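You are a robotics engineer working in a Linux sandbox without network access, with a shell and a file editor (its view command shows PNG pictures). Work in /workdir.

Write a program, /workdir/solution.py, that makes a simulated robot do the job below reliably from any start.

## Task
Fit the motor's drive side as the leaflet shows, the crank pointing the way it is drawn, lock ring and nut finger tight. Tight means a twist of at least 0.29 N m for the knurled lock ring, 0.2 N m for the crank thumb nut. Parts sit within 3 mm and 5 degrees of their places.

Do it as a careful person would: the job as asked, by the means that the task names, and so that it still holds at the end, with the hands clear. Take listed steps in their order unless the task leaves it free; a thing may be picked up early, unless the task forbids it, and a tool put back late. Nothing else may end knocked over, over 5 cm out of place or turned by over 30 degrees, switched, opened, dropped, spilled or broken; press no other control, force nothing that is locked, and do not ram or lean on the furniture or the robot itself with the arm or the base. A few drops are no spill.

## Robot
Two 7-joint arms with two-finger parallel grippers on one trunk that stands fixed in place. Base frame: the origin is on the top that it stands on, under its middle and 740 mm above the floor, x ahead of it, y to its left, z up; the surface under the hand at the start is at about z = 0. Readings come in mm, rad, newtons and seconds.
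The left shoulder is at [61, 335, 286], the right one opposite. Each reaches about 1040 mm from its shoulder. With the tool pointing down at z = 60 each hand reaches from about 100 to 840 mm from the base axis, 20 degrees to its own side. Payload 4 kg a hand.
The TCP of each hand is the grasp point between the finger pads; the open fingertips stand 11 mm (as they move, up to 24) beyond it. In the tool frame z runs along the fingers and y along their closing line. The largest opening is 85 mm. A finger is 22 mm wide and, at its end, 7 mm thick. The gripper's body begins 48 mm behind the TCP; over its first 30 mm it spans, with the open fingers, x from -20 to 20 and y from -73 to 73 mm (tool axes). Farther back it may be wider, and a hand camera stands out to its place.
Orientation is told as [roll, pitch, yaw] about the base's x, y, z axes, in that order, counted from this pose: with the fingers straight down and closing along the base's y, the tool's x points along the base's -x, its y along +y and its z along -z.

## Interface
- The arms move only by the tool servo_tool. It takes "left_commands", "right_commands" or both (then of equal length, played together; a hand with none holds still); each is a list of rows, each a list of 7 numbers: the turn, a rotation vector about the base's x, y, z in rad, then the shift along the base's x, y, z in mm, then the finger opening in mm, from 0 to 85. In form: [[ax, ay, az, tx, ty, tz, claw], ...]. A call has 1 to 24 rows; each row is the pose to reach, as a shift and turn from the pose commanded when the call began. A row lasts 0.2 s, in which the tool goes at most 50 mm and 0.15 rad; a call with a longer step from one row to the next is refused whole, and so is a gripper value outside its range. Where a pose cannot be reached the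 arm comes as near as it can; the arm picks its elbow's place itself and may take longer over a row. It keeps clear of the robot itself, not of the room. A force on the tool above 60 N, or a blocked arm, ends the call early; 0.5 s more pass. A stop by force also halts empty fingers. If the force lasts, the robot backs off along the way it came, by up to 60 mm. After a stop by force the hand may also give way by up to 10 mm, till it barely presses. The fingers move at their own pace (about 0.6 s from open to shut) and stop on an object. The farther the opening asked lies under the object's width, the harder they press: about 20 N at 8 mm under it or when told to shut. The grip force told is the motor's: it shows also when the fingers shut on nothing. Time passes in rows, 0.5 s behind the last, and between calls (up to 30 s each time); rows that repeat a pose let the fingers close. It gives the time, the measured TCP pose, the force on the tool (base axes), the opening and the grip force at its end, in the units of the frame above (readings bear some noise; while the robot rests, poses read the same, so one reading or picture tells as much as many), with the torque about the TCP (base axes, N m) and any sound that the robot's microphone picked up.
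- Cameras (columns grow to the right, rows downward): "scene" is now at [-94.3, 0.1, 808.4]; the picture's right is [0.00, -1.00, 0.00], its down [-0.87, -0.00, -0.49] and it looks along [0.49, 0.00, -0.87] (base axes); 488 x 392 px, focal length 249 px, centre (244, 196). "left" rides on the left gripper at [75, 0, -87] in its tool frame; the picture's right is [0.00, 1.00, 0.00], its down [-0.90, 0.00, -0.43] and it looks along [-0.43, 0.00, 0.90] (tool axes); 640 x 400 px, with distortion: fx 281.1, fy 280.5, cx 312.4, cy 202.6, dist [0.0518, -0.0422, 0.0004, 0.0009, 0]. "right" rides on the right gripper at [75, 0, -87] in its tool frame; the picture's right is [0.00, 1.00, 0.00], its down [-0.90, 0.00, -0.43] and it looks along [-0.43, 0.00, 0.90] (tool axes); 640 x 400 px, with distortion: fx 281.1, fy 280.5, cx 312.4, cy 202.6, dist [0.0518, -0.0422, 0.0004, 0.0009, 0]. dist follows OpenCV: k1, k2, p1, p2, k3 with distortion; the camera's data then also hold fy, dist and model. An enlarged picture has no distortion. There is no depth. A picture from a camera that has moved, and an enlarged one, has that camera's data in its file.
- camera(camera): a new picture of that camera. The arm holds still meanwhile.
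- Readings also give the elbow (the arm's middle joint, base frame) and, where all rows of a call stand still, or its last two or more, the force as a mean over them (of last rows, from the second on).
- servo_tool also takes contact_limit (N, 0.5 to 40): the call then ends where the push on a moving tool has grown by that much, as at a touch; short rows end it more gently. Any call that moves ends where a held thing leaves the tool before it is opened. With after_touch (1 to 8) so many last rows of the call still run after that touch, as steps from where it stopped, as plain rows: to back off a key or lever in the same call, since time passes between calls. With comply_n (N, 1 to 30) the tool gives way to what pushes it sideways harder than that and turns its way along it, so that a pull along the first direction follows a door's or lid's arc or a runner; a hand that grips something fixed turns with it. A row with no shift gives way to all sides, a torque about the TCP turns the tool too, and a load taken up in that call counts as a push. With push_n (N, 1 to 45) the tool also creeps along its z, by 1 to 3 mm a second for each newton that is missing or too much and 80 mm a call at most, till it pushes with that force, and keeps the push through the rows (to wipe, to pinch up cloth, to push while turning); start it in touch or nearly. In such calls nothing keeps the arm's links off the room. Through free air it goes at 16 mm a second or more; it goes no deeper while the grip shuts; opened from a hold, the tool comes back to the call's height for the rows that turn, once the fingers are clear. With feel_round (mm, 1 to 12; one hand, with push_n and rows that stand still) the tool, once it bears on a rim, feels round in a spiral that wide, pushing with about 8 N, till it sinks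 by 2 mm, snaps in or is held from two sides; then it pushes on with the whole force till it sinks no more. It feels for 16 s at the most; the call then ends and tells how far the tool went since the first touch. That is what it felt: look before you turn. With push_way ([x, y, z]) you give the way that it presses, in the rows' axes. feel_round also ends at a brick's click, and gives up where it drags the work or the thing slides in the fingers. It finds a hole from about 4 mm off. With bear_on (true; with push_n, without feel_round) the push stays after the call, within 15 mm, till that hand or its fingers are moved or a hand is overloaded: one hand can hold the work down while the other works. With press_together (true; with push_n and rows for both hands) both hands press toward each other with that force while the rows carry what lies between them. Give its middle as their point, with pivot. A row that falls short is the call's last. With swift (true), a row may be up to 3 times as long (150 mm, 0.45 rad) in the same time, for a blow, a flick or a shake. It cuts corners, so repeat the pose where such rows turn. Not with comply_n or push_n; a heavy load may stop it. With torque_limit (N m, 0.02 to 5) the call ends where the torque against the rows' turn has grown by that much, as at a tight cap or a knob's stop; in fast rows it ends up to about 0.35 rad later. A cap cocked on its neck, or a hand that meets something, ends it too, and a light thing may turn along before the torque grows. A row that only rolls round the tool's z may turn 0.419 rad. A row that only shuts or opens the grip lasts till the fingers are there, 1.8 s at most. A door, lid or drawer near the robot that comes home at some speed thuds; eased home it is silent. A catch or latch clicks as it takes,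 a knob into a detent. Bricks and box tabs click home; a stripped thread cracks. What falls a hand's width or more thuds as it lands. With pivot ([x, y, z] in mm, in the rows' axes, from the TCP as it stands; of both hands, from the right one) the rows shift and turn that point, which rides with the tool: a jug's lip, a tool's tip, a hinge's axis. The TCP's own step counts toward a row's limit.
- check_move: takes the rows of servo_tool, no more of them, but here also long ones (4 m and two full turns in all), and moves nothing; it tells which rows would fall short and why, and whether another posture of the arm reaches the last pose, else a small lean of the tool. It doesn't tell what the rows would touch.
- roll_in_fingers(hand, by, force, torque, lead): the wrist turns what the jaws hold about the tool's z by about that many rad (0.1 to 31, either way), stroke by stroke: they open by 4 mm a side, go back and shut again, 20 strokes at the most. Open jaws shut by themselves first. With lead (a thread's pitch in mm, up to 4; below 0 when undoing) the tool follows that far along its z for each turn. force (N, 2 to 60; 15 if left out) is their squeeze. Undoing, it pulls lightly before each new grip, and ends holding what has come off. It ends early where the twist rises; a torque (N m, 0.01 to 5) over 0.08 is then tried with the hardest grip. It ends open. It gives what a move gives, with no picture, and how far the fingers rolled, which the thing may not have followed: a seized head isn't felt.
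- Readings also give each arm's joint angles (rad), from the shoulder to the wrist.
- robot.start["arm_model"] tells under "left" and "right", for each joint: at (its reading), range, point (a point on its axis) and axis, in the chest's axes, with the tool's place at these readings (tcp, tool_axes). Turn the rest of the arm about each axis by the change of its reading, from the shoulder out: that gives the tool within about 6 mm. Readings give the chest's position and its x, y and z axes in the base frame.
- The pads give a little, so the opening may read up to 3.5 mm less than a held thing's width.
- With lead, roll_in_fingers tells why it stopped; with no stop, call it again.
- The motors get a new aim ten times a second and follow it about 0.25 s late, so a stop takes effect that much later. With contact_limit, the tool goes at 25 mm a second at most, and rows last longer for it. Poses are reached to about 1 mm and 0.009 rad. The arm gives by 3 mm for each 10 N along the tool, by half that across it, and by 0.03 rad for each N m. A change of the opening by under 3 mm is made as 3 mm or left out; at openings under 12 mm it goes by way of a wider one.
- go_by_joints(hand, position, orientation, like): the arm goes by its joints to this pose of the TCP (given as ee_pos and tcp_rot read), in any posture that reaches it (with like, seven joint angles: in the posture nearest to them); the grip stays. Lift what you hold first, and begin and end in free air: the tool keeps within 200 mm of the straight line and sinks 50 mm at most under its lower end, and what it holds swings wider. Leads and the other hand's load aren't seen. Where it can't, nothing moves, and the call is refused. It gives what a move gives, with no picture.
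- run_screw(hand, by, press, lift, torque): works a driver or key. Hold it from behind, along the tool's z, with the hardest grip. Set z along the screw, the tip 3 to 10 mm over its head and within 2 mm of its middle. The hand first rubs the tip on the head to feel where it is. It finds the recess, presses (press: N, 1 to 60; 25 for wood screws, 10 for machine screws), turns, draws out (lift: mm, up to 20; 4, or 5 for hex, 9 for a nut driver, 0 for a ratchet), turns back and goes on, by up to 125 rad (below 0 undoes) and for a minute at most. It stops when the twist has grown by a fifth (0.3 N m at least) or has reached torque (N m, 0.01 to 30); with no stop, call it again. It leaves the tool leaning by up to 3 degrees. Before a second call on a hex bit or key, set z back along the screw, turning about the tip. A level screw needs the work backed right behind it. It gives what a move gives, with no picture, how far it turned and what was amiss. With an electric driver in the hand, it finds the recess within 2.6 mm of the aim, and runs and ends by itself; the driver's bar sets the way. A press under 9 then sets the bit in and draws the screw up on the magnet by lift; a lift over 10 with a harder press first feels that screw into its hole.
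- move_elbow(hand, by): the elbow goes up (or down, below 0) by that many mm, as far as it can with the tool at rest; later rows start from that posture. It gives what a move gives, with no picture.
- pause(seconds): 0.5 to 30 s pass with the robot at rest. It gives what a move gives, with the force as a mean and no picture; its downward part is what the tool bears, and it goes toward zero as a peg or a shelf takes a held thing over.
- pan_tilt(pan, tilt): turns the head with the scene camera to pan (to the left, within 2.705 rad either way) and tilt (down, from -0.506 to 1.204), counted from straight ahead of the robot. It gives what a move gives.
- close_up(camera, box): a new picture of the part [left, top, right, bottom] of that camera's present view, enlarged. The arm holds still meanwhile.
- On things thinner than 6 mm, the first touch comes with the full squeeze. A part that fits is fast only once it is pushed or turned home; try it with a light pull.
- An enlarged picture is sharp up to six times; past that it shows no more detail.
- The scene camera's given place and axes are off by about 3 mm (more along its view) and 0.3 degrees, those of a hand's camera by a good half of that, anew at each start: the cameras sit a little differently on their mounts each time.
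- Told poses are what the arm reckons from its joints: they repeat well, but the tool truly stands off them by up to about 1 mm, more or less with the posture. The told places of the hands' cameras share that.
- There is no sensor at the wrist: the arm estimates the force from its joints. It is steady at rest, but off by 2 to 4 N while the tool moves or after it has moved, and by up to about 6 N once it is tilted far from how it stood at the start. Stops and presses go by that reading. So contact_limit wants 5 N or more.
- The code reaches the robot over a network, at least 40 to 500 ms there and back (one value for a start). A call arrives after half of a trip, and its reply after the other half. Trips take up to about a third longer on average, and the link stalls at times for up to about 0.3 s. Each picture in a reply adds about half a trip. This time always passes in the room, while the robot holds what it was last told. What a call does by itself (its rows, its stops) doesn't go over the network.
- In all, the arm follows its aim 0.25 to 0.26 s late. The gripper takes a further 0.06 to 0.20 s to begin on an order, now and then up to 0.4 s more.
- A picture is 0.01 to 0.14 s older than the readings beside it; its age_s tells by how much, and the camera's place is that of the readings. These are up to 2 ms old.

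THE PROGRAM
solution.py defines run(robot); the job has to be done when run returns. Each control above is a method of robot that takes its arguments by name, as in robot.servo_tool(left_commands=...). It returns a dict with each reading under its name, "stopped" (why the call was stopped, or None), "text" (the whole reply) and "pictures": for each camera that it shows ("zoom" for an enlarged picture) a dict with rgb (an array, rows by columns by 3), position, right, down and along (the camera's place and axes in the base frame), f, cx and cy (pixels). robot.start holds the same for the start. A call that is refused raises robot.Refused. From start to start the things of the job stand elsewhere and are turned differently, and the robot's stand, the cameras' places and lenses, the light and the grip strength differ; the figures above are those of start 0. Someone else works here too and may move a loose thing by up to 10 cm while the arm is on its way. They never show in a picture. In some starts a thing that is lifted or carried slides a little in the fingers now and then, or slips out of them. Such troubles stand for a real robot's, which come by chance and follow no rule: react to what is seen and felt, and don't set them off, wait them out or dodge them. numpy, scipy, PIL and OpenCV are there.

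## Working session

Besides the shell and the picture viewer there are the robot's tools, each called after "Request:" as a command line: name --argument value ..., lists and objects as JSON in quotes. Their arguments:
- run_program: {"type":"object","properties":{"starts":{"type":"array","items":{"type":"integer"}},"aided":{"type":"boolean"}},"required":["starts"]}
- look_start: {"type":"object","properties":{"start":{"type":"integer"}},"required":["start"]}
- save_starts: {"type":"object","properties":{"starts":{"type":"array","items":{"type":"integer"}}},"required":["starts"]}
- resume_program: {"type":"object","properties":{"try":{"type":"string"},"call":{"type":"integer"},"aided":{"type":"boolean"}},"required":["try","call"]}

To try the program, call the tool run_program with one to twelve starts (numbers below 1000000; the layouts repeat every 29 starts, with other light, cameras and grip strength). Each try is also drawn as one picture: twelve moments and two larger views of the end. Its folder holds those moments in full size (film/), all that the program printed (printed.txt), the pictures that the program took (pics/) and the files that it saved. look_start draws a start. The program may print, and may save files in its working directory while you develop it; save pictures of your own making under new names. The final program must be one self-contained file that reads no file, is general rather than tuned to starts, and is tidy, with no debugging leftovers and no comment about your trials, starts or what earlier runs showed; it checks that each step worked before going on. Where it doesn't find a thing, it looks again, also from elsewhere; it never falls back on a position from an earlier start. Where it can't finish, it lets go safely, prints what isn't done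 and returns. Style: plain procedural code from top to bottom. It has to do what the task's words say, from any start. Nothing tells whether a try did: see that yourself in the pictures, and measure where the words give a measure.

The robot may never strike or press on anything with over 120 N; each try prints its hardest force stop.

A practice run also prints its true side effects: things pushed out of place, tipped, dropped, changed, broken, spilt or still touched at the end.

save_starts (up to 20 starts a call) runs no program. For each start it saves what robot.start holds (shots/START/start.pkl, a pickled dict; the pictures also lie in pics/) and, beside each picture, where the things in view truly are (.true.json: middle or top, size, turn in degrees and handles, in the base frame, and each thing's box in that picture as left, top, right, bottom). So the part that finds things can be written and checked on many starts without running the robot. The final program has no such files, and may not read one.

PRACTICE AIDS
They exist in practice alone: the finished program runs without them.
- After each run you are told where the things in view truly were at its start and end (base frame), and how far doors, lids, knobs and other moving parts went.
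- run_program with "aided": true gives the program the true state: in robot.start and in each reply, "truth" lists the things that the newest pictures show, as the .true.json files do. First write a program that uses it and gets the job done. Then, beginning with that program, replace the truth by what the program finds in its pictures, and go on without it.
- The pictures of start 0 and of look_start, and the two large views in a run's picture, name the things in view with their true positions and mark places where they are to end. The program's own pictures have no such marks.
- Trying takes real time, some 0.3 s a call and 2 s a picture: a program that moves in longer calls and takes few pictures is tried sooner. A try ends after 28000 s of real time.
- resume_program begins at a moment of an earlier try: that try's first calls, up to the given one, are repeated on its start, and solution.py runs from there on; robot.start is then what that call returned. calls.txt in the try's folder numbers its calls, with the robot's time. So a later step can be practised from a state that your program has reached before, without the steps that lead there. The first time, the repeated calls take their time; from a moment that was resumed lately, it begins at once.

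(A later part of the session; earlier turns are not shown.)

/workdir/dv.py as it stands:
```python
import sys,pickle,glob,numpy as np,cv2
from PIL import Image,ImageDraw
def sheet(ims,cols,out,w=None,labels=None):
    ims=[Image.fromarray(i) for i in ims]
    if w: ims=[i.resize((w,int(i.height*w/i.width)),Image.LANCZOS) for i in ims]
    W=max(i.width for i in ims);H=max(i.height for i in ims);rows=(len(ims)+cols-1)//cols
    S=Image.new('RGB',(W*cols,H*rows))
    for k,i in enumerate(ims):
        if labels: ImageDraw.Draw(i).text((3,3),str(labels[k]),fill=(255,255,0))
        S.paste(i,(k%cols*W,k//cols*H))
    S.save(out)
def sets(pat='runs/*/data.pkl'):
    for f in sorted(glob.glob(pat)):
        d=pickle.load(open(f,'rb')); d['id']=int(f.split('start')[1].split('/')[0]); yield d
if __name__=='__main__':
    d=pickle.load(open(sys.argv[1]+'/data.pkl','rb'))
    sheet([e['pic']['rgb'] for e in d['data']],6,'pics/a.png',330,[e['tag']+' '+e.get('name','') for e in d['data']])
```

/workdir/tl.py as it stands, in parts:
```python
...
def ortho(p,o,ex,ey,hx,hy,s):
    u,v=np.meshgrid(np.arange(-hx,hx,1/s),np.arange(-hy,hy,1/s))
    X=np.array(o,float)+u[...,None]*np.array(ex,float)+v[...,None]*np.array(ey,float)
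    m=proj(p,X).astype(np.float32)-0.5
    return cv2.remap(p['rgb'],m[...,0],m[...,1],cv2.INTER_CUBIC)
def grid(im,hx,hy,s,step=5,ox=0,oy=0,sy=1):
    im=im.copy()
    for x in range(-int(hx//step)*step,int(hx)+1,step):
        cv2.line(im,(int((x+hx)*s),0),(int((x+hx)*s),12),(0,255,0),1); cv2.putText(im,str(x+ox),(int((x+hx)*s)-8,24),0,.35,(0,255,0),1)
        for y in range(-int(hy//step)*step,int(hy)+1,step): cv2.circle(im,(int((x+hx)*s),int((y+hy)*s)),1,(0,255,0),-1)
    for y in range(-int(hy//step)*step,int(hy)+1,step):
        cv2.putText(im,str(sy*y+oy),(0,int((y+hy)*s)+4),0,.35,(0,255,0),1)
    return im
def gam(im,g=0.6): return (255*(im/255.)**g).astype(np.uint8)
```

Request:
run_program --starts '[30,31,33,34,35,36,37,38,39,40,41,43]' --aided true

```text
start 30: the program ran to its end; ended at 141 s after 86 calls; force stops 0; side effects: none; picture: runs/019_start30/film.png
truly, at the start (base frame, mm): dust seal middle [147.0, 234.0, 5.0], turned 171.0 degrees; chainring spacer middle [308.0, -171.0, 14.0], turned 10.0 degrees; dished chainring middle [415.0, 225.0, 21.0], turned -78.0 degrees; chain guard middle [501.0, -284.0, 20.0], turned 1.0 degrees; spindle bush middle [161.0, -335.0, 5.0], turned -2.0 degrees; short crank middle [283.0, 176.0, 18.0], turned -99.0 degrees; knurled lock ring middle [173.0, -131.0, 6.0], turned -63.0 degrees; crank thumb nut middle [234.0, 24.0, 12.0], turned -158.0 degrees; cradled motor middle [405.0, -6.0, 113.0], turned -90.0 degrees; motor leaflet middle [625.0, 260.0, 133.0], turned -90.0 degrees; drive kit board middle [375.0, -10.0, 5.0], turned -90.0 degrees
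truly, at the end (base frame, mm): dust seal middle [147.0, 234.0, 5.0], turned 171.0 degrees; chainring spacer middle [308.0, -171.0, 14.0], turned 10.0 degrees; dished chainring middle [415.0, 225.0, 21.0], turned -78.0 degrees; chain guard middle [501.0, -284.0, 20.0], turned 1.0 degrees; spindle bush middle [161.0, -335.0, 5.0], turned -2.0 degrees; short crank middle [283.0, 176.0, 18.0], turned -99.0 degrees; knurled lock ring middle [173.0, -131.0, 6.0], turned -63.0 degrees; crank thumb nut middle [234.0, 24.0, 12.0], turned -158.0 degrees; cradled motor middle [405.0, -6.0, 113.0], turned -90.0 degrees; drive kit board middle [375.0, -10.0, 5.0], turned -90.0 degrees; motor leaflet middle [625.0, 260.0, 133.0], turned -90.0 degrees
missing []
seal [147. 234.   0.] tilt 0 n 199 k 0 cost 8 right True lean 0 roll -1.85 t 0.18
crank [295. 249.   9.] tilt 0 n 70 k 1 cost 17 left True lean 0 roll 1.94 t 0.03
chainring [415. 225.  10.] tilt 0 n 45 k 0 cost 4 left True lean 0 roll 1.02 t 0.02
  elbow 113.3551281919062
nut [234.  24.   5.] tilt 50 n 216 k 0 cost 78 right False lean 12 roll -0.86 t 0.1
spacer [ 308. -171.   10.] tilt 0 n 211 k 0 cost 4 right True lean 0 roll -1.97 t 0.11
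lock ring [ 173. -131.    1.] tilt 0 n 189 k 0 cost 3 left True lean 0 roll -0.03 t 0.13
bush [ 161. -335.    0.] tilt 0 n 51 k 7 cost 93 right False lean 36 roll 0.0 t 0.08
guard [ 501. -284.    9.] tilt 0 n 57 k 0 cost 2 right True lean 0 roll -0.09 t 0.03

start 31: the program ran to its end; ended at 102 s after 95 calls; force stops 0; side effects: none; picture: runs/019_start31/film.png
truly, at the start (base frame, mm): dust seal middle [183.0, 223.0, 5.0], turned -58.0 degrees; chainring spacer middle [286.0, -86.0, 14.0], turned 113.0 degrees; dished chainring middle [415.0, 225.0, 21.0], turned -78.0 degrees; chain guard middle [415.0, -245.0, 20.0], turned -107.0 degrees; spindle bush middle [246.0, -292.0, 14.0], turned 16.0 degrees; short crank middle [212.0, 51.0, 9.0], turned -90.0 degrees; knurled lock ring middle [179.0, -220.0, 6.0], turned -82.0 degrees; crank thumb nut middle [204.0, -133.0, 7.0], turned 105.0 degrees; cradled motor middle [405.0, -5.0, 113.0], turned -90.0 degrees; drive kit board middle [375.0, -10.0, 5.0], turned -90.0 degrees; motor leaflet middle [630.0, 259.0, 133.0], turned -90.0 degrees
truly, at the end (base frame, mm): dust seal middle [183.0, 223.0, 5.0], turned -58.0 degrees; chainring spacer middle [286.0, -86.0, 14.0], turned 113.0 degrees; dished chainring middle [415.0, 225.0, 21.0], turned -78.0 degrees; chain guard middle [415.0, -245.0, 20.0], turned -107.0 degrees; spindle bush middle [246.0, -292.0, 14.0], turned 16.0 degrees; short crank middle [212.0, 51.0, 9.0], turned -90.0 degrees; knurled lock ring middle [179.0, -220.0, 6.0], turned -82.0 degrees; crank thumb nut middle [204.0, -133.0, 7.0], turned 105.0 degrees; cradled motor middle [405.0, -5.0, 113.0], turned -90.0 degrees; drive kit board middle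 [375.0, -10.0, 5.0], turned -90.0 degrees; motor leaflet middle [630.0, 259.0, 133.0], turned -90.0 degrees
missing []
seal [183. 223.   1.] tilt 0 n 294 k 0 cost 7 right True lean 0 roll -0.23 t 0.19
crank [212. 125.   0.] tilt 0 n 54 k 0 cost 120 right False lean 0 roll 0.38 t 0.03
chainring [415. 225.  10.] tilt 0 n 45 k 0 cost 4 left True lean 0 roll 1.02 t 0.02
nut [ 204. -133.    0.] tilt 0 n 204 k 0 cost 4 left True lean 0 roll -0.83 t 0.1
  elbow 115.81343624373532
spacer [286. -86.  10.] tilt 0 n 116 k 0 cost 10 left True lean 0 roll -1.67 t 0.08
lock ring [ 179. -220.    0.] tilt 0 n 145 k 0 cost 7 left True lean 0 roll -0.07 t 0.09
bush [ 246. -292.   10.] tilt 0 n 153 k 21 cost 77 left False lean 12 roll -0.01 t 0.11
guard [ 415. -245.    9.] tilt 0 n 61 k 0 cost 0 right True lean 0 roll -0.01 t 0.03

start 33: the program ran to its end; ended at 104 s after 93 calls; force stops 0; side effects: none; picture: runs/019_start33/film.png
truly, at the start (base frame, mm): dust seal middle [158.0, 290.0, 5.0], turned -106.0 degrees; chainring spacer middle [164.0, -164.0, 5.0], turned -112.0 degrees; dished chainring middle [415.0, 307.0, 21.0], turned -106.0 degrees; chain guard middle [460.0, -327.0, 20.0], turned -97.0 degrees; spindle bush middle [278.0, -378.0, 10.0], turned -69.0 degrees; short crank middle [199.0, 181.0, 15.0], turned 180.0 degrees; knurled lock ring middle [289.0, -161.0, 15.0], turned 140.0 degrees; crank thumb nut middle [161.0, -73.0, 7.0], turned 78.0 degrees; cradled motor middle [405.0, -5.0, 113.0], turned -90.0 degrees; motor leaflet middle [632.0, 250.0, 133.0], turned -90.0 degrees; drive kit board middle [375.0, -10.0, 5.0], turned -90.0 degrees
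truly, at the end (base frame, mm): dust seal middle [158.0, 290.0, 5.0], turned -106.0 degrees; chainring spacer middle [164.0, -164.0, 5.0], turned -112.0 degrees; dished chainring middle [415.0, 307.0, 21.0], turned -106.0 degrees; chain guard middle [460.0, -327.0, 20.0], turned -97.0 degrees; spindle bush middle [278.0, -378.0, 10.0], turned -69.0 degrees; short crank middle [199.0, 181.0, 15.0], turned 180.0 degrees; knurled lock ring middle [289.0, -161.0, 15.0], turned 140.0 degrees; crank thumb nut middle [161.0, -73.0, 7.0], turned 78.0 degrees; cradled motor middle [405.0, -5.0, 113.0], turned -90.0 degrees; drive kit board middle [375.0, -10.0, 5.0], turned -90.0 degrees; motor leaflet middle [632.0, 250.0, 133.0], turned -90.0 degrees
missing []
seal [158. 290.   0.] tilt 0 n 138 k 15 cost 86 right False lean 12 roll 0.48 t 0.16
crank [273. 181.   6.] tilt 4 n 72 k 0 cost 7 right True lean 0 roll -1.26 t 0.03
chainring [415. 307.  10.] tilt 0 n 41 k 0 cost 1 left True lean 0 roll 1.36 t 0.02
nut [161. -73.   0.] tilt 0 n 202 k 0 cost 0 left True lean 0 roll 0.07 t 0.09
spacer [ 164. -164.    0.] tilt 0 n 170 k 0 cost 4 left True lean 0 roll -0.07 t 0.09
lock ring [ 289. -161.   10.] tilt 0 n 206 k 0 cost 1 right True lean 0 roll 1.02 t 0.09
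bush [ 278. -378.    6.] tilt 26 n 132 k 0 cost 82 right False lean 24 roll -0.81 t 0.1
  elbow 113.76872126452389
guard [ 460. -327.    9.] tilt 1 n 58 k 0 cost 0 right True lean 0 roll 0.39 t 0.03

start 34: the program ran to its end; ended at 102 s after 100 calls; force stops 0; side effects: none; picture: runs/019_start34/film.png
truly, at the start (base frame, mm): dust seal middle [285.0, 290.0, 14.0], turned -90.0 degrees; chainring spacer middle [295.0, 16.0, 14.0], turned 94.0 degrees; dished chainring middle [415.0, 225.0, 21.0], turned -78.0 degrees; chain guard middle [438.0, -277.0, 20.0], turned -71.0 degrees; spindle bush middle [233.0, -308.0, 10.0], turned -58.0 degrees; short crank middle [275.0, 151.0, 18.0], turned -90.0 degrees; knurled lock ring middle [95.0, -91.0, 6.0], turned 104.0 degrees; crank thumb nut middle [231.0, 8.0, 11.0], turned 79.0 degrees; motor leaflet middle [625.0, 260.0, 133.0], turned -90.0 degrees; cradled motor middle [405.0, -6.0, 113.0], turned -90.0 degrees; drive kit board middle [375.0, -10.0, 5.0], turned -90.0 degrees
truly, at the end (base frame, mm): dust seal middle [285.0, 290.0, 14.0], turned -90.0 degrees; chainring spacer middle [295.0, 16.0, 14.0], turned 94.0 degrees; dished chainring middle [415.0, 225.0, 21.0], turned -78.0 degrees; chain guard middle [438.0, -277.0, 20.0], turned -71.0 degrees; short crank middle [275.0, 151.0, 18.0], turned -90.0 degrees; knurled lock ring middle [95.0, -91.0, 6.0], turned 104.0 degrees; crank thumb nut middle [231.0, 8.0, 11.0], turned 79.0 degrees; cradled motor middle [405.0, -6.0, 113.0], turned -90.0 degrees; drive kit board middle [375.0, -10.0, 5.0], turned -90.0 degrees; motor leaflet middle [625.0, 260.0, 133.0], turned -90.0 degrees
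missing []
seal [285. 290.  10.] tilt 0 n 365 k 22 cost 19 left True lean 0 roll -0.93 t 0.19
crank [275. 225.   9.] tilt 0 n 46 k 1 cost 19 left True lean 0 roll 2.2 t 0.02
chainring [415. 225.  10.] tilt 0 n 45 k 0 cost 4 left True lean 0 roll 1.02 t 0.03
nut [231.   8.   4.] tilt 39 n 216 k 0 cost 75 right False lean 12 roll -1.2 t 0.09
spacer [295.  16.  10.] tilt 0 n 66 k 0 cost 79 left True lean 0 roll -1.88 t 0.08
lock ring [ 95. -91.   0.] tilt 0 n 124 k 0 cost 2 left True lean 0 roll 0.16 t 0.09
bush [ 233. -308.    6.] tilt 28 n 136 k 0 cost 95 left False lean 12 roll 0.9 t 0.09
guard [ 438. -277.    9.] tilt 0 n 64 k 0 cost 0 right True lean 0 roll -0.33 t 0.03

start 35: the program ran to its end; ended at 111 s after 100 calls; force stops 0; side effects: none; picture: runs/019_start35/film.png
truly, at the start (base frame, mm): dust seal middle [247.0, 340.0, 11.0], turned -48.0 degrees; chainring spacer middle [230.0, -126.0, 11.0], turned -177.0 degrees; dished chainring middle [415.0, 225.0, 21.0], turned -78.0 degrees; chain guard middle [492.0, -249.0, 20.0], turned -70.0 degrees; spindle bush middle [279.0, -375.0, 11.0], turned 24.0 degrees; short crank middle [275.0, 151.0, 18.0], turned -90.0 degrees; knurled lock ring middle [300.0, -190.0, 15.0], turned 100.0 degrees; crank thumb nut middle [234.0, 29.0, 12.0], turned -71.0 degrees; cradled motor middle [405.0, -5.0, 113.0], turned -90.0 degrees; motor leaflet middle [627.0, 262.0, 133.0], turned -89.0 degrees; drive kit board middle [375.0, -10.0, 5.0], turned -90.0 degrees
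truly, at the end (base frame, mm): dust seal middle [247.0, 340.0, 11.0], turned -48.0 degrees; chainring spacer middle [230.0, -126.0, 11.0], turned -177.0 degrees; dished chainring middle [415.0, 225.0, 21.0], turned -78.0 degrees; chain guard middle [492.0, -249.0, 20.0], turned -70.0 degrees; spindle bush middle [279.0, -375.0, 11.0], turned 24.0 degrees; short crank middle [272.0, 67.0, 18.0], turned -89.0 degrees; knurled lock ring middle [300.0, -190.0, 15.0], turned 100.0 degrees; crank thumb nut middle [234.0, 29.0, 12.0], turned -71.0 degrees; cradled motor middle [405.0, -5.0, 113.0], turned -90.0 degrees; drive kit board middle [375.0, -10.0, 5.0], turned -90.0 degrees; motor leaflet middle [627.0, 262.0, 133.0], turned -89.0 degrees
missing []
seal [247. 340.   7.] tilt 15 n 262 k 23 cost 99 left False lean 24 roll 0.02 t 0.19
crank [275. 225.   9.] tilt 0 n 46 k 1 cost 19 left True lean 0 roll 2.19 t 0.03
chainring [415. 225.  10.] tilt 0 n 45 k 0 cost 4 left True lean 0 roll 1.02 t 0.02
nut [234.  29.   5.] tilt 50 n 221 k 0 cost 79 right False lean 12 roll -1.21 t 0.11
spacer [ 230. -126.    6.] tilt 15 n 215 k 0 cost 73 left False lean 12 roll 1.13 t 0.1
lock ring [ 300. -190.   10.] tilt 0 n 229 k 0 cost 1 right True lean 0 roll -0.62 t 0.12
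bush [ 279. -375.    6.] tilt 31 n 136 k 0 cost 79 right False lean 12 roll -0.74 t 0.1
guard [ 492. -249.    9.] tilt 0 n 58 k 0 cost 2 right True lean 0 roll -0.36 t 0.03

start 36: the program ran to its end; ended at 104 s after 68 calls; force stops 0; side effects: none; picture: runs/019_start36/film.png
truly, at the start (base frame, mm): dust seal middle [296.0, 385.0, 5.0], turned -172.0 degrees; chainring spacer middle [276.0, 50.0, 14.0], turned 134.0 degrees; dished chainring middle [407.0, 240.0, 21.0], turned -3.0 degrees; chain guard middle [429.0, -314.0, 20.0], turned 68.0 degrees; spindle bush middle [158.0, -325.0, 5.0], turned 146.0 degrees; short crank middle [211.0, 176.0, 16.0], turned -170.0 degrees; knurled lock ring middle [202.0, -227.0, 6.0], turned 161.0 degrees; crank thumb nut middle [135.0, -64.0, 7.0], turned 36.0 degrees; cradled motor middle [405.0, -5.0, 113.0], turned -90.0 degrees; drive kit board middle [375.0, -10.0, 5.0], turned -90.0 degrees; motor leaflet middle [623.0, 242.0, 133.0], turned -90.0 degrees
truly, at the end (base frame, mm): dust seal middle [296.0, 385.0, 5.0], turned -172.0 degrees; chainring spacer middle [276.0, 50.0, 14.0], turned 134.0 degrees; dished chainring middle [407.0, 240.0, 21.0], turned -3.0 degrees; chain guard middle [429.0, -314.0, 20.0], turned 68.0 degrees; spindle bush middle [158.0, -325.0, 5.0], turned 146.0 degrees; short crank middle [211.0, 176.0, 16.0], turned -170.0 degrees; knurled lock ring middle [202.0, -227.0, 6.0], turned 161.0 degrees; crank thumb nut middle [135.0, -64.0, 7.0], turned 36.0 degrees; drive kit board middle [375.0, -10.0, 5.0], turned -90.0 degrees; cradled motor middle [405.0, -5.0, 113.0], turned -90.0 degrees
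missing []
seal [296. 385.   1.] tilt 0 n 249 k 1 cost 9 left True lean 0 roll -1.41 t 0.2
crank [284. 189.   7.] tilt 4 n 70 k 0 cost 66 right False lean 0 roll -1.15 t 0.03
chainring [407. 240.  10.] tilt 0 n 51 k 0 cost 1 left True lean 0 roll -0.85 t 0.02
nut [135. -64.   0.] tilt 0 n 186 k 0 cost 0 left True lean 0 roll 0.44 t 0.09
spacer [276.  50.  10.] tilt 0 n 100 k 0 cost 7 right True lean 0 roll 1.55 t 0.08
lock ring [ 202. -227.    0.] tilt 0 n 157 k 0 cost 8 left True lean 0 roll 0.47 t 0.1
bush [ 158. -325.    0.] tilt 0 n 48 k 2 cost 87 left False lean 12 roll 1.77 t 0.08
guard TROUBLE the left arm fell short
SR TROUBLE the left arm fell short

start 37: the program ran to its end; ended at 123 s after 83 calls; force stops 0; side effects: none; picture: runs/019_start37/film.png
truly, at the start (base frame, mm): dust seal middle [266.0, 359.0, 11.0], turned 97.0 degrees; chainring spacer middle [103.0, -60.0, 5.0], turned -61.0 degrees; dished chainring middle [415.0, 225.0, 21.0], turned -78.0 degrees; chain guard middle [498.0, -284.0, 20.0], turned -178.0 degrees; spindle bush middle [142.0, -290.0, 5.0], turned -17.0 degrees; short crank middle [275.0, 151.0, 18.0], turned -90.0 degrees; knurled lock ring middle [223.0, -60.0, 11.0], turned 120.0 degrees; crank thumb nut middle [221.0, 102.0, 7.0], turned 115.0 degrees; cradled motor middle [405.0, -5.0, 113.0], turned -90.0 degrees; motor leaflet middle [630.0, 246.0, 133.0], turned -91.0 degrees; drive kit board middle [375.0, -10.0, 5.0], turned -90.0 degrees
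truly, at the end (base frame, mm): dust seal middle [266.0, 359.0, 11.0], turned 97.0 degrees; chainring spacer middle [103.0, -60.0, 5.0], turned -61.0 degrees; dished chainring middle [415.0, 225.0, 21.0], turned -78.0 degrees; chain guard middle [498.0, -284.0, 20.0], turned -178.0 degrees; spindle bush middle [142.0, -290.0, 5.0], turned -17.0 degrees; short crank middle [275.0, 151.0, 18.0], turned -90.0 degrees; knurled lock ring middle [223.0, -60.0, 11.0], turned 120.0 degrees; crank thumb nut middle [221.0, 102.0, 7.0], turned 115.0 degrees; cradled motor middle [405.0, -5.0, 113.0], turned -90.0 degrees; drive kit board middle [375.0, -10.0, 5.0], turned -90.0 degrees; motor leaflet middle [630.0, 246.0, 133.0], turned -91.0 degrees
missing []
seal [266. 359.   7.] tilt 15 n 252 k 0 cost 71 left False lean 12 roll -0.29 t 0.21
crank [275. 225.   9.] tilt 0 n 46 k 1 cost 19 left True lean 0 roll 2.2 t 0.03
chainring [415. 225.  10.] tilt 0 n 45 k 0 cost 4 left True lean 0 roll 1.02 t 0.02
nut [221. 102.   0.] tilt 0 n 222 k 0 cost 7 left True lean 0 roll 0.87 t 0.11
  elbow 109.4535132288675
spacer [103. -60.   0.] tilt 0 n 117 k 0 cost 6 left True lean 0 roll 0.4 t 0.09
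lock ring [223. -60.   6.] tilt 13 n 227 k 0 cost 4 left True lean 0 roll -1.97 t 0.1
  elbow 133.10961294285954
bush [ 142. -290.    0.] tilt 0 n 53 k 7 cost 99 right False lean 36 roll 0.01 t 0.08
guard [ 498. -284.    9.] tilt 0 n 57 k 0 cost 2 right True lean 0 roll -0.07 t 0.02

start 38: the program ran to its end; ended at 114 s after 93 calls; force stops 0; side effects: none; picture: runs/019_start38/film.png
truly, at the start (base frame, mm): dust seal middle [177.0, 342.0, 14.0], turned 2.0 degrees; chainring spacer middle [118.0, -22.0, 9.0], turned 113.0 degrees; dished chainring middle [315.0, 325.0, 21.0], turned -78.0 degrees; chain guard middle [343.0, -177.0, 20.0], turned 79.0 degrees; spindle bush middle [185.0, -172.0, 14.0], turned -74.0 degrees; short crank middle [175.0, 127.0, 18.0], turned -94.0 degrees; knurled lock ring middle [188.0, -109.0, 15.0], turned 76.0 degrees; crank thumb nut middle [94.0, -114.0, 7.0], turned -158.0 degrees; motor leaflet middle [528.0, 354.0, 133.0], turned -89.0 degrees; cradled motor middle [305.0, 94.0, 113.0], turned -90.0 degrees; drive kit board middle [275.0, 90.0, 5.0], turned -90.0 degrees
truly, at the end (base frame, mm): dust seal middle [177.0, 342.0, 14.0], turned 2.0 degrees; chainring spacer middle [118.0, -22.0, 9.0], turned 113.0 degrees; dished chainring middle [315.0, 325.0, 21.0], turned -78.0 degrees; chain guard middle [343.0, -177.0, 20.0], turned 79.0 degrees; spindle bush middle [185.0, -172.0, 14.0], turned -74.0 degrees; short crank middle [175.0, 127.0, 18.0], turned -94.0 degrees; knurled lock ring middle [188.0, -109.0, 15.0], turned 76.0 degrees; crank thumb nut middle [94.0, -114.0, 7.0], turned -158.0 degrees; cradled motor middle [305.0, 94.0, 113.0], turned -90.0 degrees; drive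 kit board middle [275.0, 90.0, 5.0], turned -90.0 degrees; motor leaflet middle [528.0, 354.0, 133.0], turned -89.0 degrees
missing []
seal [177. 342.  10.] tilt 0 n 111 k 17 cost 85 right False lean 12 roll -1.8 t 0.18
crank NO GRIP 0
chainring [315. 325.  10.] tilt 0 n 28 k 0 cost 12 left True lean 0 roll 1.8 t 0.02
nut [  94. -114.    0.] tilt 0 n 150 k 0 cost 4 left True lean 0 roll 0.57 t 0.09
spacer [118. -22.   4.] tilt 11 n 101 k 0 cost 7 right True lean 0 roll -1.25 t 0.08
lock ring [ 188. -109.   10.] tilt 0 n 217 k 0 cost 3 left True lean 0 roll -0.0 t 0.1
bush [ 185. -172.   10.] tilt 0 n 180 k 0 cost 8 left True lean 0 roll -0.23 t 0.1
  elbow 107.83845917999253
guard [ 343. -177.    9.] tilt 0 n 77 k 0 cost 0 right True lean 0 roll -0.16 t 0.03

start 39: the program ran to its end; ended at 131 s after 102 calls; force stops 0; side effects: none; picture: runs/019_start39/film.png
truly, at the start (base frame, mm): dust seal middle [237.0, 327.0, 13.0], turned 6.0 degrees; chainring spacer middle [271.0, -119.0, 14.0], turned 87.0 degrees; dished chainring middle [400.0, 270.0, 21.0], turned 180.0 degrees; chain guard middle [415.0, -245.0, 20.0], turned -107.0 degrees; short crank middle [211.0, 137.0, 16.0], turned -176.0 degrees; knurled lock ring middle [252.0, -210.0, 15.0], turned 162.0 degrees; crank thumb nut middle [241.0, 31.0, 16.0], turned 133.0 degrees; motor leaflet middle [625.0, 260.0, 133.0], turned -90.0 degrees; cradled motor middle [405.0, -5.0, 113.0], turned -90.0 degrees; drive kit board middle [375.0, -10.0, 5.0], turned -90.0 degrees
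truly, at the end (base frame, mm): dust seal middle [237.0, 327.0, 13.0], turned 6.0 degrees; chainring spacer middle [271.0, -119.0, 14.0], turned 87.0 degrees; dished chainring middle [400.0, 270.0, 21.0], turned 180.0 degrees; chain guard middle [415.0, -245.0, 20.0], turned -107.0 degrees; short crank middle [211.0, 137.0, 16.0], turned -176.0 degrees; knurled lock ring middle [252.0, -210.0, 15.0], turned 162.0 degrees; crank thumb nut middle [241.0, 31.0, 16.0], turned 133.0 degrees; cradled motor middle [405.0, -5.0, 113.0], turned -90.0 degrees; drive kit board middle [375.0, -10.0, 5.0], turned -90.0 degrees; motor leaflet middle [625.0, 260.0, 133.0], turned -90.0 degrees
missing []
seal NO GRIP 258
crank [285. 142.   7.] tilt 4 n 78 k 0 cost 64 right False lean 0 roll -1.24 t 0.03
chainring [400. 270.  10.] tilt 0 n 52 k 0 cost 1 left True lean 0 roll -0.87 t 0.02
nut [241.  31.   9.] tilt 0 n 212 k 0 cost 1 right True lean 0 roll 1.48 t 0.12
spacer [ 271. -119.   10.] tilt 0 n 194 k 0 cost 5 right True lean 0 roll -1.1 t 0.09
lock ring [ 252. -210.   10.] tilt 0 n 190 k 0 cost 9 left True lean 0 roll 0.13 t 0.1
bush [ 182. -362.    1.] tilt 0 n 60 k 3 cost 91 right False lean 36 roll -0.05 t 0.08
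guard [ 415. -245.    9.] tilt 0 n 61 k 0 cost 0 right True lean 0 roll -0.01 t 0.03

start 40: the program ran to its end; ended at 91 s after 87 calls; force stops 0; side effects: none; picture: runs/019_start40/film.png
truly, at the start (base frame, mm): dust seal middle [258.0, 314.0, 10.0], turned 139.0 degrees; chainring spacer middle [224.0, -81.0, 14.0], turned -104.0 degrees; dished chainring middle [365.0, 175.0, 21.0], turned -78.0 degrees; chain guard middle [431.0, -359.0, 20.0], turned 27.0 degrees; spindle bush middle [216.0, -349.0, 14.0], turned -32.0 degrees; short crank middle [117.0, 145.0, 14.0], turned 165.0 degrees; knurled lock ring middle [172.0, -271.0, 11.0], turned -95.0 degrees; crank thumb nut middle [97.0, -158.0, 7.0], turned -161.0 degrees; motor leaflet middle [579.0, 145.0, 133.0], turned -90.0 degrees; cradled motor middle [355.0, -56.0, 113.0], turned -90.0 degrees; drive kit board middle [325.0, -60.0, 5.0], turned -90.0 degrees
truly, at the end (base frame, mm): dust seal middle [258.0, 314.0, 10.0], turned 139.0 degrees; chainring spacer middle [224.0, -81.0, 14.0], turned -105.0 degrees; dished chainring middle [365.0, 175.0, 21.0], turned -78.0 degrees; chain guard middle [431.0, -359.0, 20.0], turned 27.0 degrees; spindle bush middle [216.0, -349.0, 14.0], turned -32.0 degrees; short crank middle [117.0, 145.0, 14.0], turned 165.0 degrees; knurled lock ring middle [111.0, -217.0, 6.0], turned -103.0 degrees; crank thumb nut middle [97.0, -158.0, 7.0], turned -161.0 degrees; cradled motor middle [355.0, -56.0, 113.0], turned -90.0 degrees; drive kit board middle [325.0, -60.0, 5.0], turned -90.0 degrees
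missing []
seal [258. 314.   6.] tilt 13 n 291 k 22 cost 76 left False lean 12 roll -0.36 t 0.2
crank [188. 126.   5.] tilt 3 n 74 k 0 cost 4 right True lean 0 roll -1.66 t 0.03
chainring [365. 175.  10.] tilt 0 n 48 k 0 cost 3 left True lean 0 roll -1.94 t 0.02
nut [  97. -158.   -0.] tilt 0 n 146 k 0 cost 4 left True lean 0 roll 0.52 t 0.09
spacer [224. -81.  10.] tilt 0 n 85 k 0 cost 7 right True lean 0 roll 1.91 t 0.08
lock ring [ 172. -271.    6.] tilt 13 n 85 k 0 cost 14 left True lean 0 roll 1.3 t 0.08
bush [ 216. -349.   10.] tilt 0 n 106 k 0 cost 14 left True lean 0 roll 0.52 t 0.09
guard TROUBLE the left arm fell short
SR TROUBLE the left arm fell short

start 41: the program ran to its end; ended at 126 s after 79 calls; force stops 0; side effects: none; picture: runs/019_start41/film.png
truly, at the start (base frame, mm): dust seal middle [229.0, 382.0, 14.0], turned -81.0 degrees; chainring spacer middle [164.0, 22.0, 5.0], turned 7.0 degrees; dished chainring middle [365.0, 275.0, 21.0], turned -78.0 degrees; chain guard middle [394.0, -199.0, 20.0], turned -107.0 degrees; spindle bush middle [176.0, -304.0, 5.0], turned -173.0 degrees; short crank middle [162.0, 172.0, 9.0], turned -88.0 degrees; knurled lock ring middle [233.0, -56.0, 15.0], turned -67.0 degrees; crank thumb nut middle [91.0, -58.0, 7.0], turned 10.0 degrees; cradled motor middle [355.0, 44.0, 113.0], turned -90.0 degrees; motor leaflet middle [575.0, 310.0, 133.0], turned -90.0 degrees; drive kit board middle [325.0, 40.0, 5.0], turned -90.0 degrees
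truly, at the end (base frame, mm): dust seal middle [229.0, 382.0, 14.0], turned -81.0 degrees; chainring spacer middle [164.0, 22.0, 5.0], turned 7.0 degrees; dished chainring middle [365.0, 275.0, 21.0], turned -78.0 degrees; chain guard middle [394.0, -199.0, 20.0], turned -107.0 degrees; spindle bush middle [176.0, -304.0, 5.0], turned -173.0 degrees; short crank middle [162.0, 172.0, 9.0], turned -88.0 degrees; knurled lock ring middle [230.0, -146.0, 15.0], turned -67.0 degrees; crank thumb nut middle [91.0, -58.0, 7.0], turned 10.0 degrees; cradled motor middle [355.0, 44.0, 113.0], turned -90.0 degrees; drive kit board middle [325.0, 40.0, 5.0], turned -90.0 degrees; motor leaflet middle [575.0, 310.0, 133.0], turned -90.0 degrees
missing []
seal [229. 382.  10.] tilt 0 n 185 k 0 cost 81 left False lean 24 roll -0.0 t 0.2
crank [159. 246.   0.] tilt 0 n 31 k 0 cost 123 right False lean 0 roll 0.25 t 0.02
chainring [365. 275.  10.] tilt 0 n 45 k 0 cost 3 left True lean 0 roll 1.96 t 0.02
nut [ 91. -58.   0.] tilt 0 n 94 k 0 cost 10 left True lean 0 roll 0.62 t 0.08
  elbow 110.01754323852933
spacer [164.  22.   1.] tilt 0 n 28 k 0 cost 9 left True lean 0 roll 1.11 t 0.07
lock ring [233. -56.  10.] tilt 0 n 153 k 0 cost 3 left True lean 0 roll -1.85 t 0.09
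bush [ 176. -304.    0.] tilt 0 n 17 k 1 cost 93 right False lean 36 roll -0.14 t 0.07
guard [ 394. -199.    9.] tilt 0 n 69 k 0 cost 0 right True lean 0 roll -0.15 t 0.02

start 43: the program ran to its end; ended at 98 s after 95 calls; force stops 0; side effects: none; picture: runs/019_start43/film.png
truly, at the start (base frame, mm): dust seal middle [276.0, 310.0, 14.0], turned -100.0 degrees; chainring spacer middle [132.0, -81.0, 5.0], turned 32.0 degrees; dished chainring middle [423.0, 274.0, 21.0], turned -95.0 degrees; chain guard middle [419.0, -293.0, 20.0], turned -166.0 degrees; spindle bush middle [246.0, -355.0, 14.0], turned -14.0 degrees; short crank middle [142.0, 182.0, 9.0], turned 111.0 degrees; knurled lock ring middle [280.0, -225.0, 15.0], turned 90.0 degrees; crank thumb nut middle [297.0, 58.0, 16.0], turned -159.0 degrees; cradled motor middle [405.0, -5.0, 113.0], turned -90.0 degrees; motor leaflet middle [625.0, 260.0, 133.0], turned -90.0 degrees; drive kit board middle [375.0, -10.0, 5.0], turned -90.0 degrees
truly, at the end (base frame, mm): dust seal middle [276.0, 310.0, 14.0], turned -100.0 degrees; chainring spacer middle [132.0, -81.0, 5.0], turned 32.0 degrees; dished chainring middle [423.0, 274.0, 21.0], turned -95.0 degrees; chain guard middle [419.0, -293.0, 20.0], turned -166.0 degrees; spindle bush middle [246.0, -355.0, 14.0], turned -14.0 degrees; short crank middle [142.0, 182.0, 9.0], turned 111.0 degrees; knurled lock ring middle [280.0, -225.0, 15.0], turned 90.0 degrees; crank thumb nut middle [297.0, 58.0, 16.0], turned -159.0 degrees; cradled motor middle [405.0, -5.0, 113.0], turned -90.0 degrees; drive kit board middle [375.0, -10.0, 5.0], turned -90.0 degrees; motor leaflet middle [625.0, 260.0, 133.0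], turned -90.0 degrees
missing []
seal NO GRIP 325
crank [169. 113.   0.] tilt 0 n 40 k 0 cost 24 right True lean 0 roll -2.59 t 0.03
chainring [423. 274.  10.] tilt 0 n 46 k 0 cost 2 left True lean 0 roll -1.5 t 0.02
nut [297.  58.   9.] tilt 0 n 77 k 0 cost 61 right True lean 0 roll 1.44 t 0.08
  elbow -115.6768686484319
spacer [132. -81.   0.] tilt 0 n 188 k 0 cost 0 left True lean 0 roll 0.12 t 0.09
lock ring [ 280. -225.   10.] tilt 0 n 228 k 0 cost 9 left True lean 0 roll 0.15 t 0.1
bush [ 246. -355.   10.] tilt 0 n 117 k 0 cost 80 left False lean 12 roll 0.02 t 0.1
guard [ 419. -293.    9.] tilt 0 n 57 k 0 cost 0 right True lean 0 roll 0.14 t 0.03
```

```bash
cd /workdir && python3 -c "
from dv import *
D=list(sets())
L=[(d['id'],e['pic']['rgb']) for d in D for e in d['data'] if e['tag']=='leaflet']
sheet([i for _,i in L[:12]],4,'pics/a.png',488,[k for k,_ in L])
L=[(d['id'],e['pic']['rgb']) for d in D for e in d['data'] if e['tag']=='near' and e['name']=='spacer']
sheet([i for _,i in L],4,'pics/b.png',480,[k for k,_ in L])
"
```

```text
(no output)
```

View /workdir/pics/a.png

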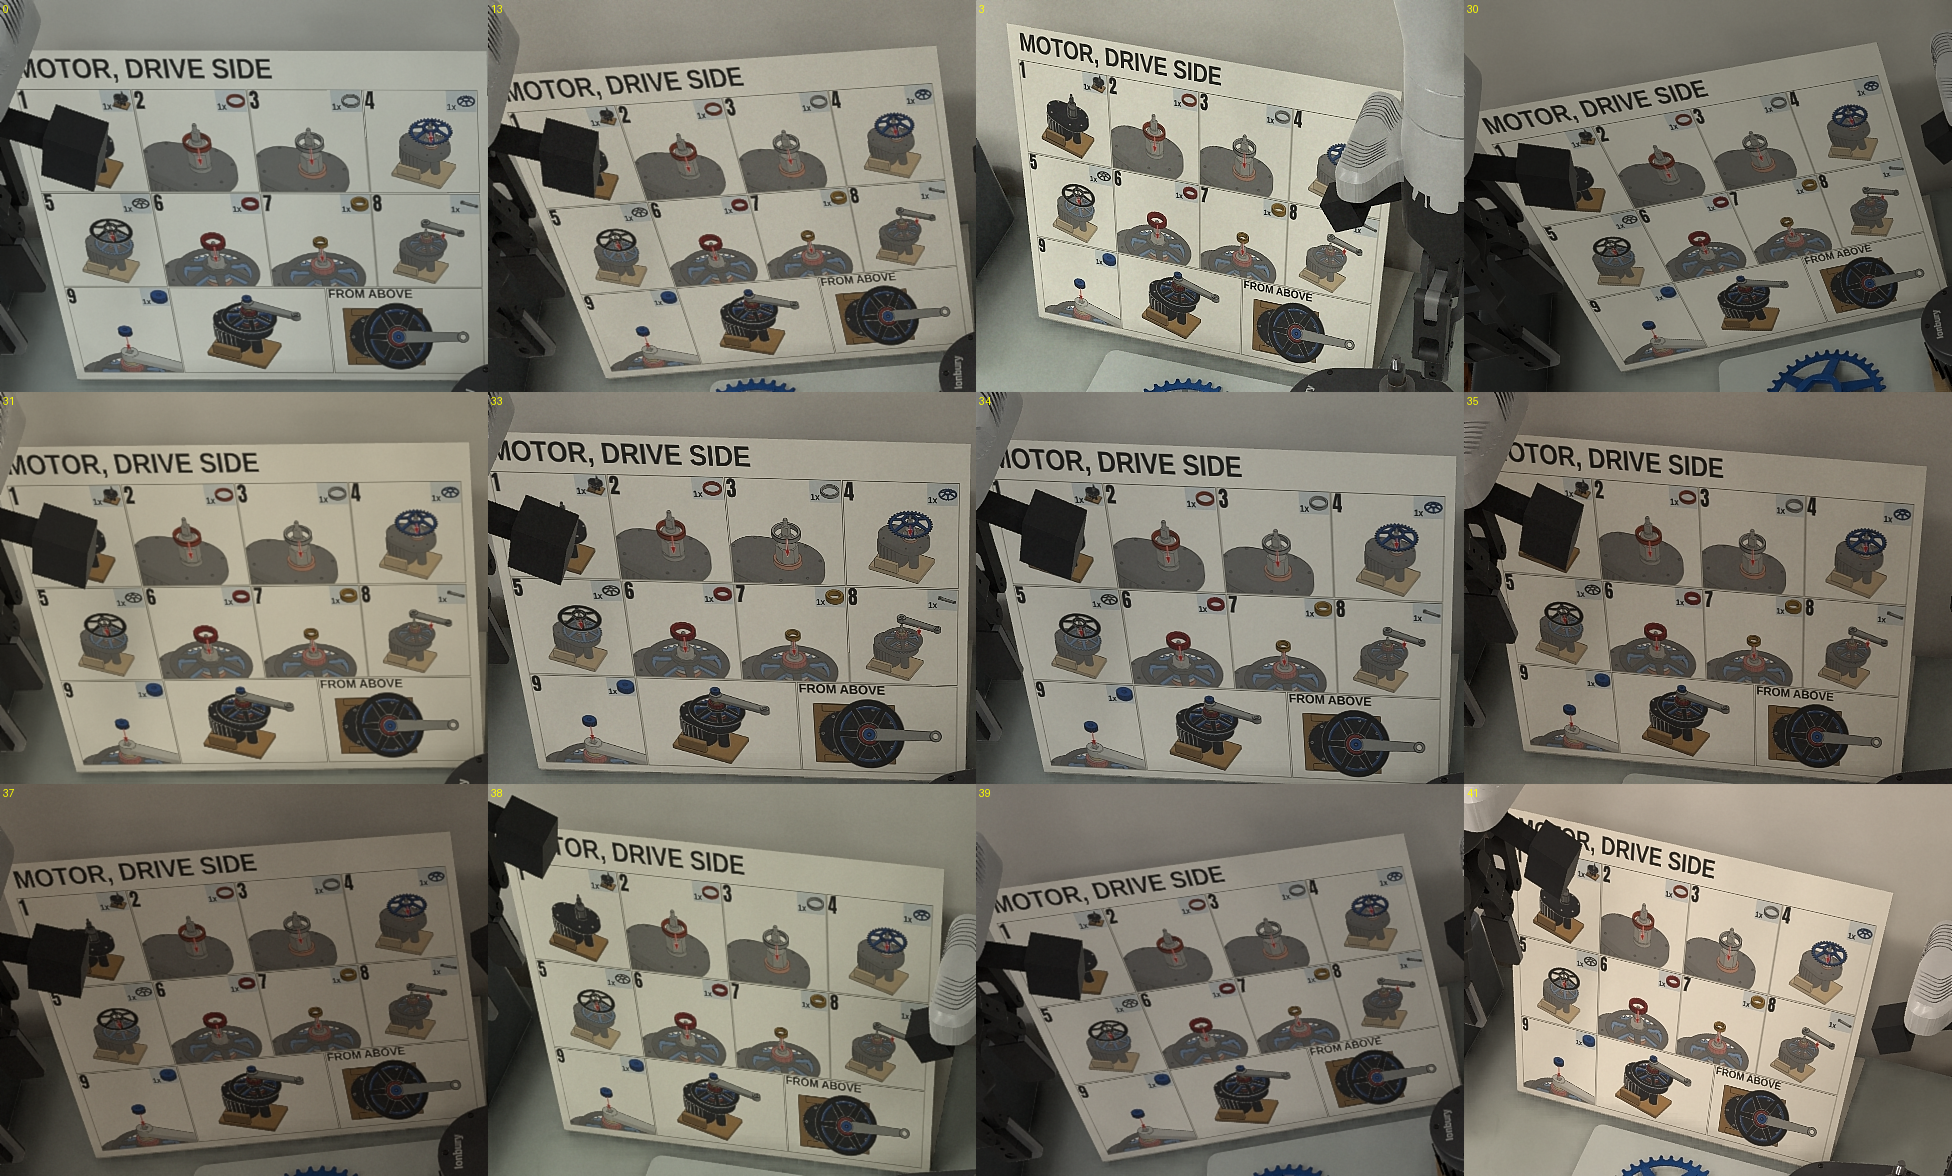

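View /workdir/pics/b.png

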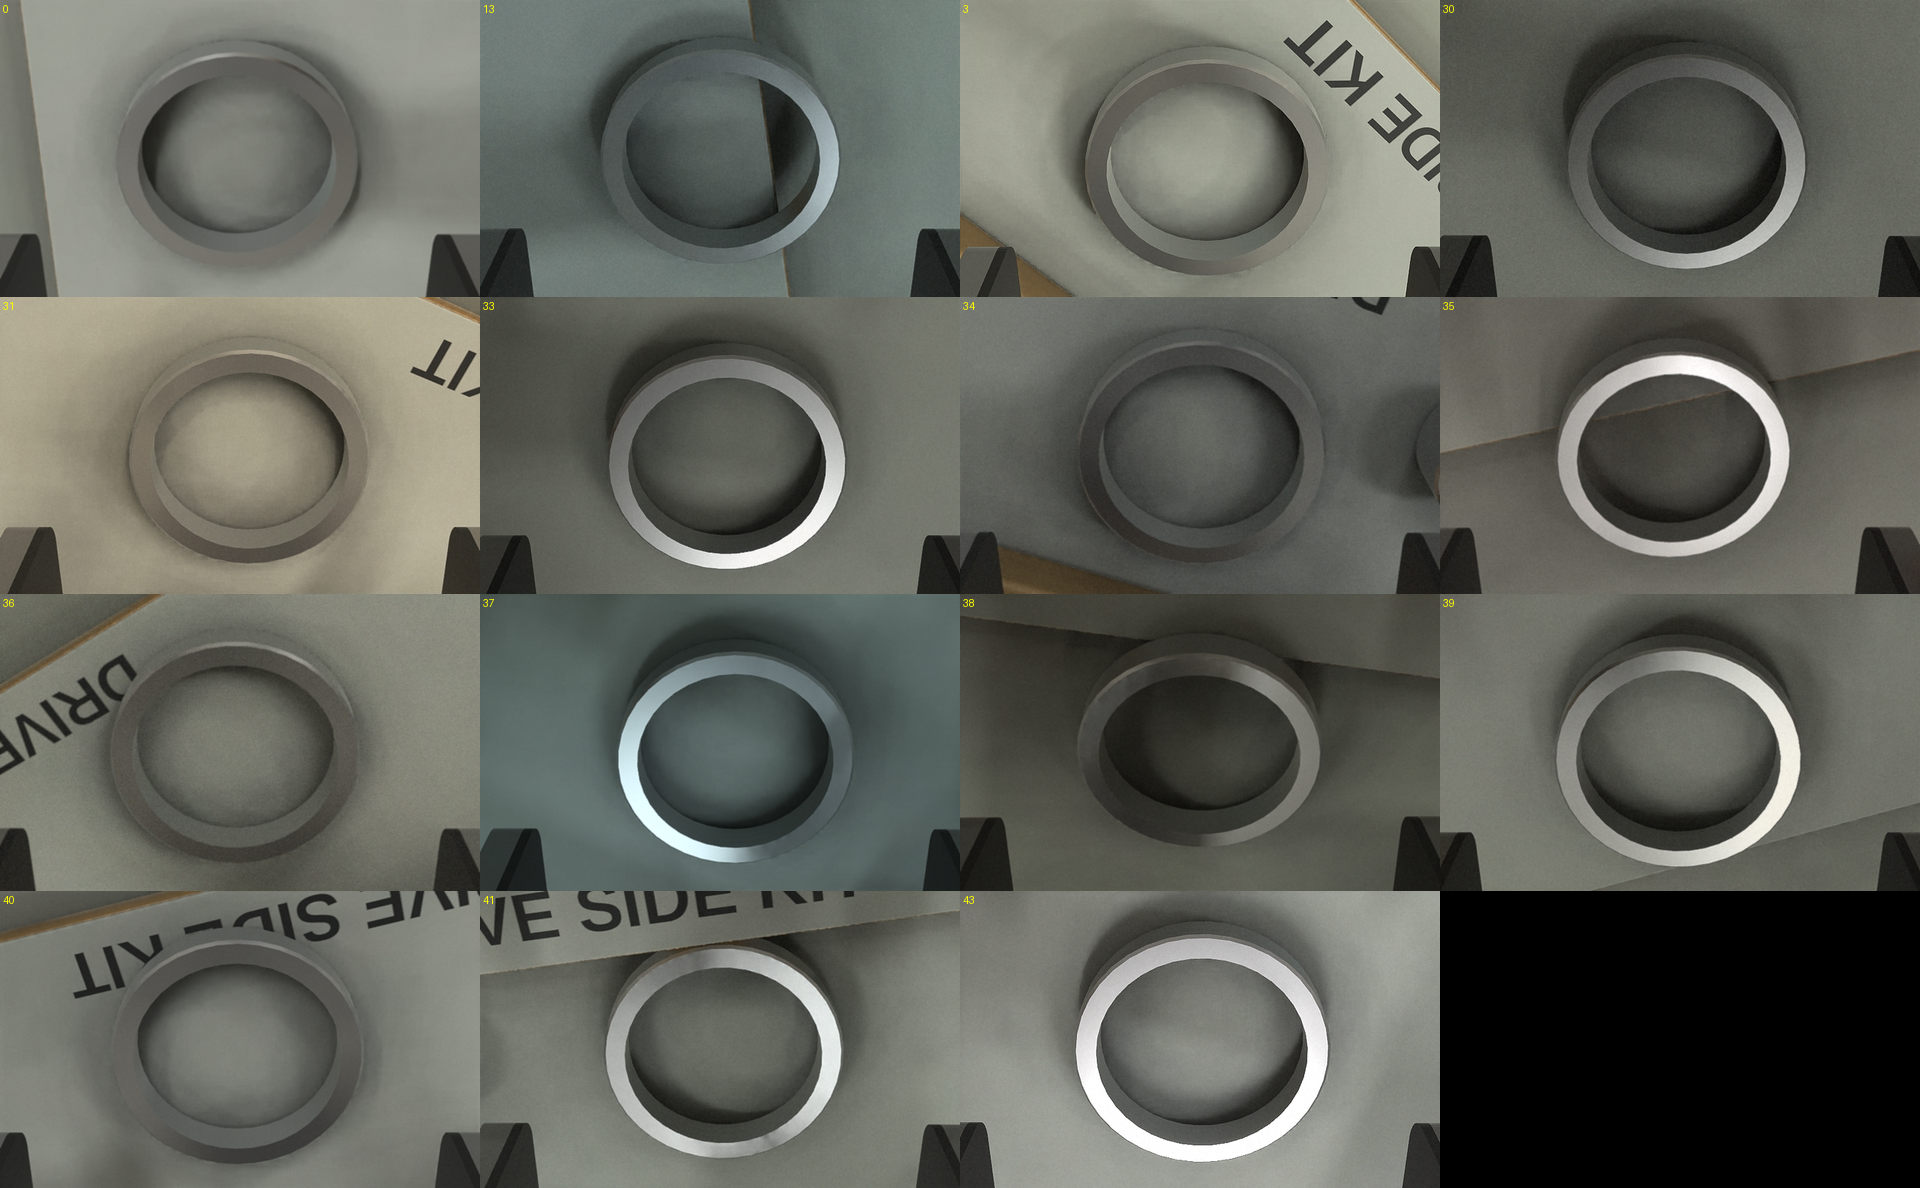

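```bash
cd /workdir && cat > m2.py <<'EOF'
from dv import *
from tl import *
D={d['id']:d for d in sets()}
def sp(d): return np.array(d['truth']['cradled motor']['centre'])+[0,-30,0]
d=D[31]
e=[e for e in d['data'] if e['tag']=='motor'][0]
s=sp(d)
A=grid(gam(ortho(e['pic'],[s[0],s[1]+25,127],[0,-1,0],[-1,0,0],100,80,5),.5),100,80,5,10,ox=-25)
e=[e for e in d['data'] if e['tag']=='spindle']
B=grid(gam(ortho(e[1]['pic'],[s[0],s[1]+25,127],[0,-1,0],[-1,0,0],100,80,5),.5),100,80,5,10,ox=-25)
C=np.hstack([gam(e[1]['pic']['rgb'],.6),gam(e[2]['pic']['rgb'],.6)])
C=cv2.resize(C,(2000,int(C.shape[0]*2000/C.shape[1])),interpolation=cv2.INTER_CUBIC)
Image.fromarray(np.vstack([np.hstack([A,B]),C])).save('pics/a.png')
L=[(k,e['pic']['rgb']) for k,d in D.items() for e in d['data'] if e['tag']=='near' and e['name']=='crank']
sheet([i for _,i in L[:9]],3,'pics/b.png',640,[k for k,_ in L])
EOF
python3 m2.py
```

```text
(no output)
```

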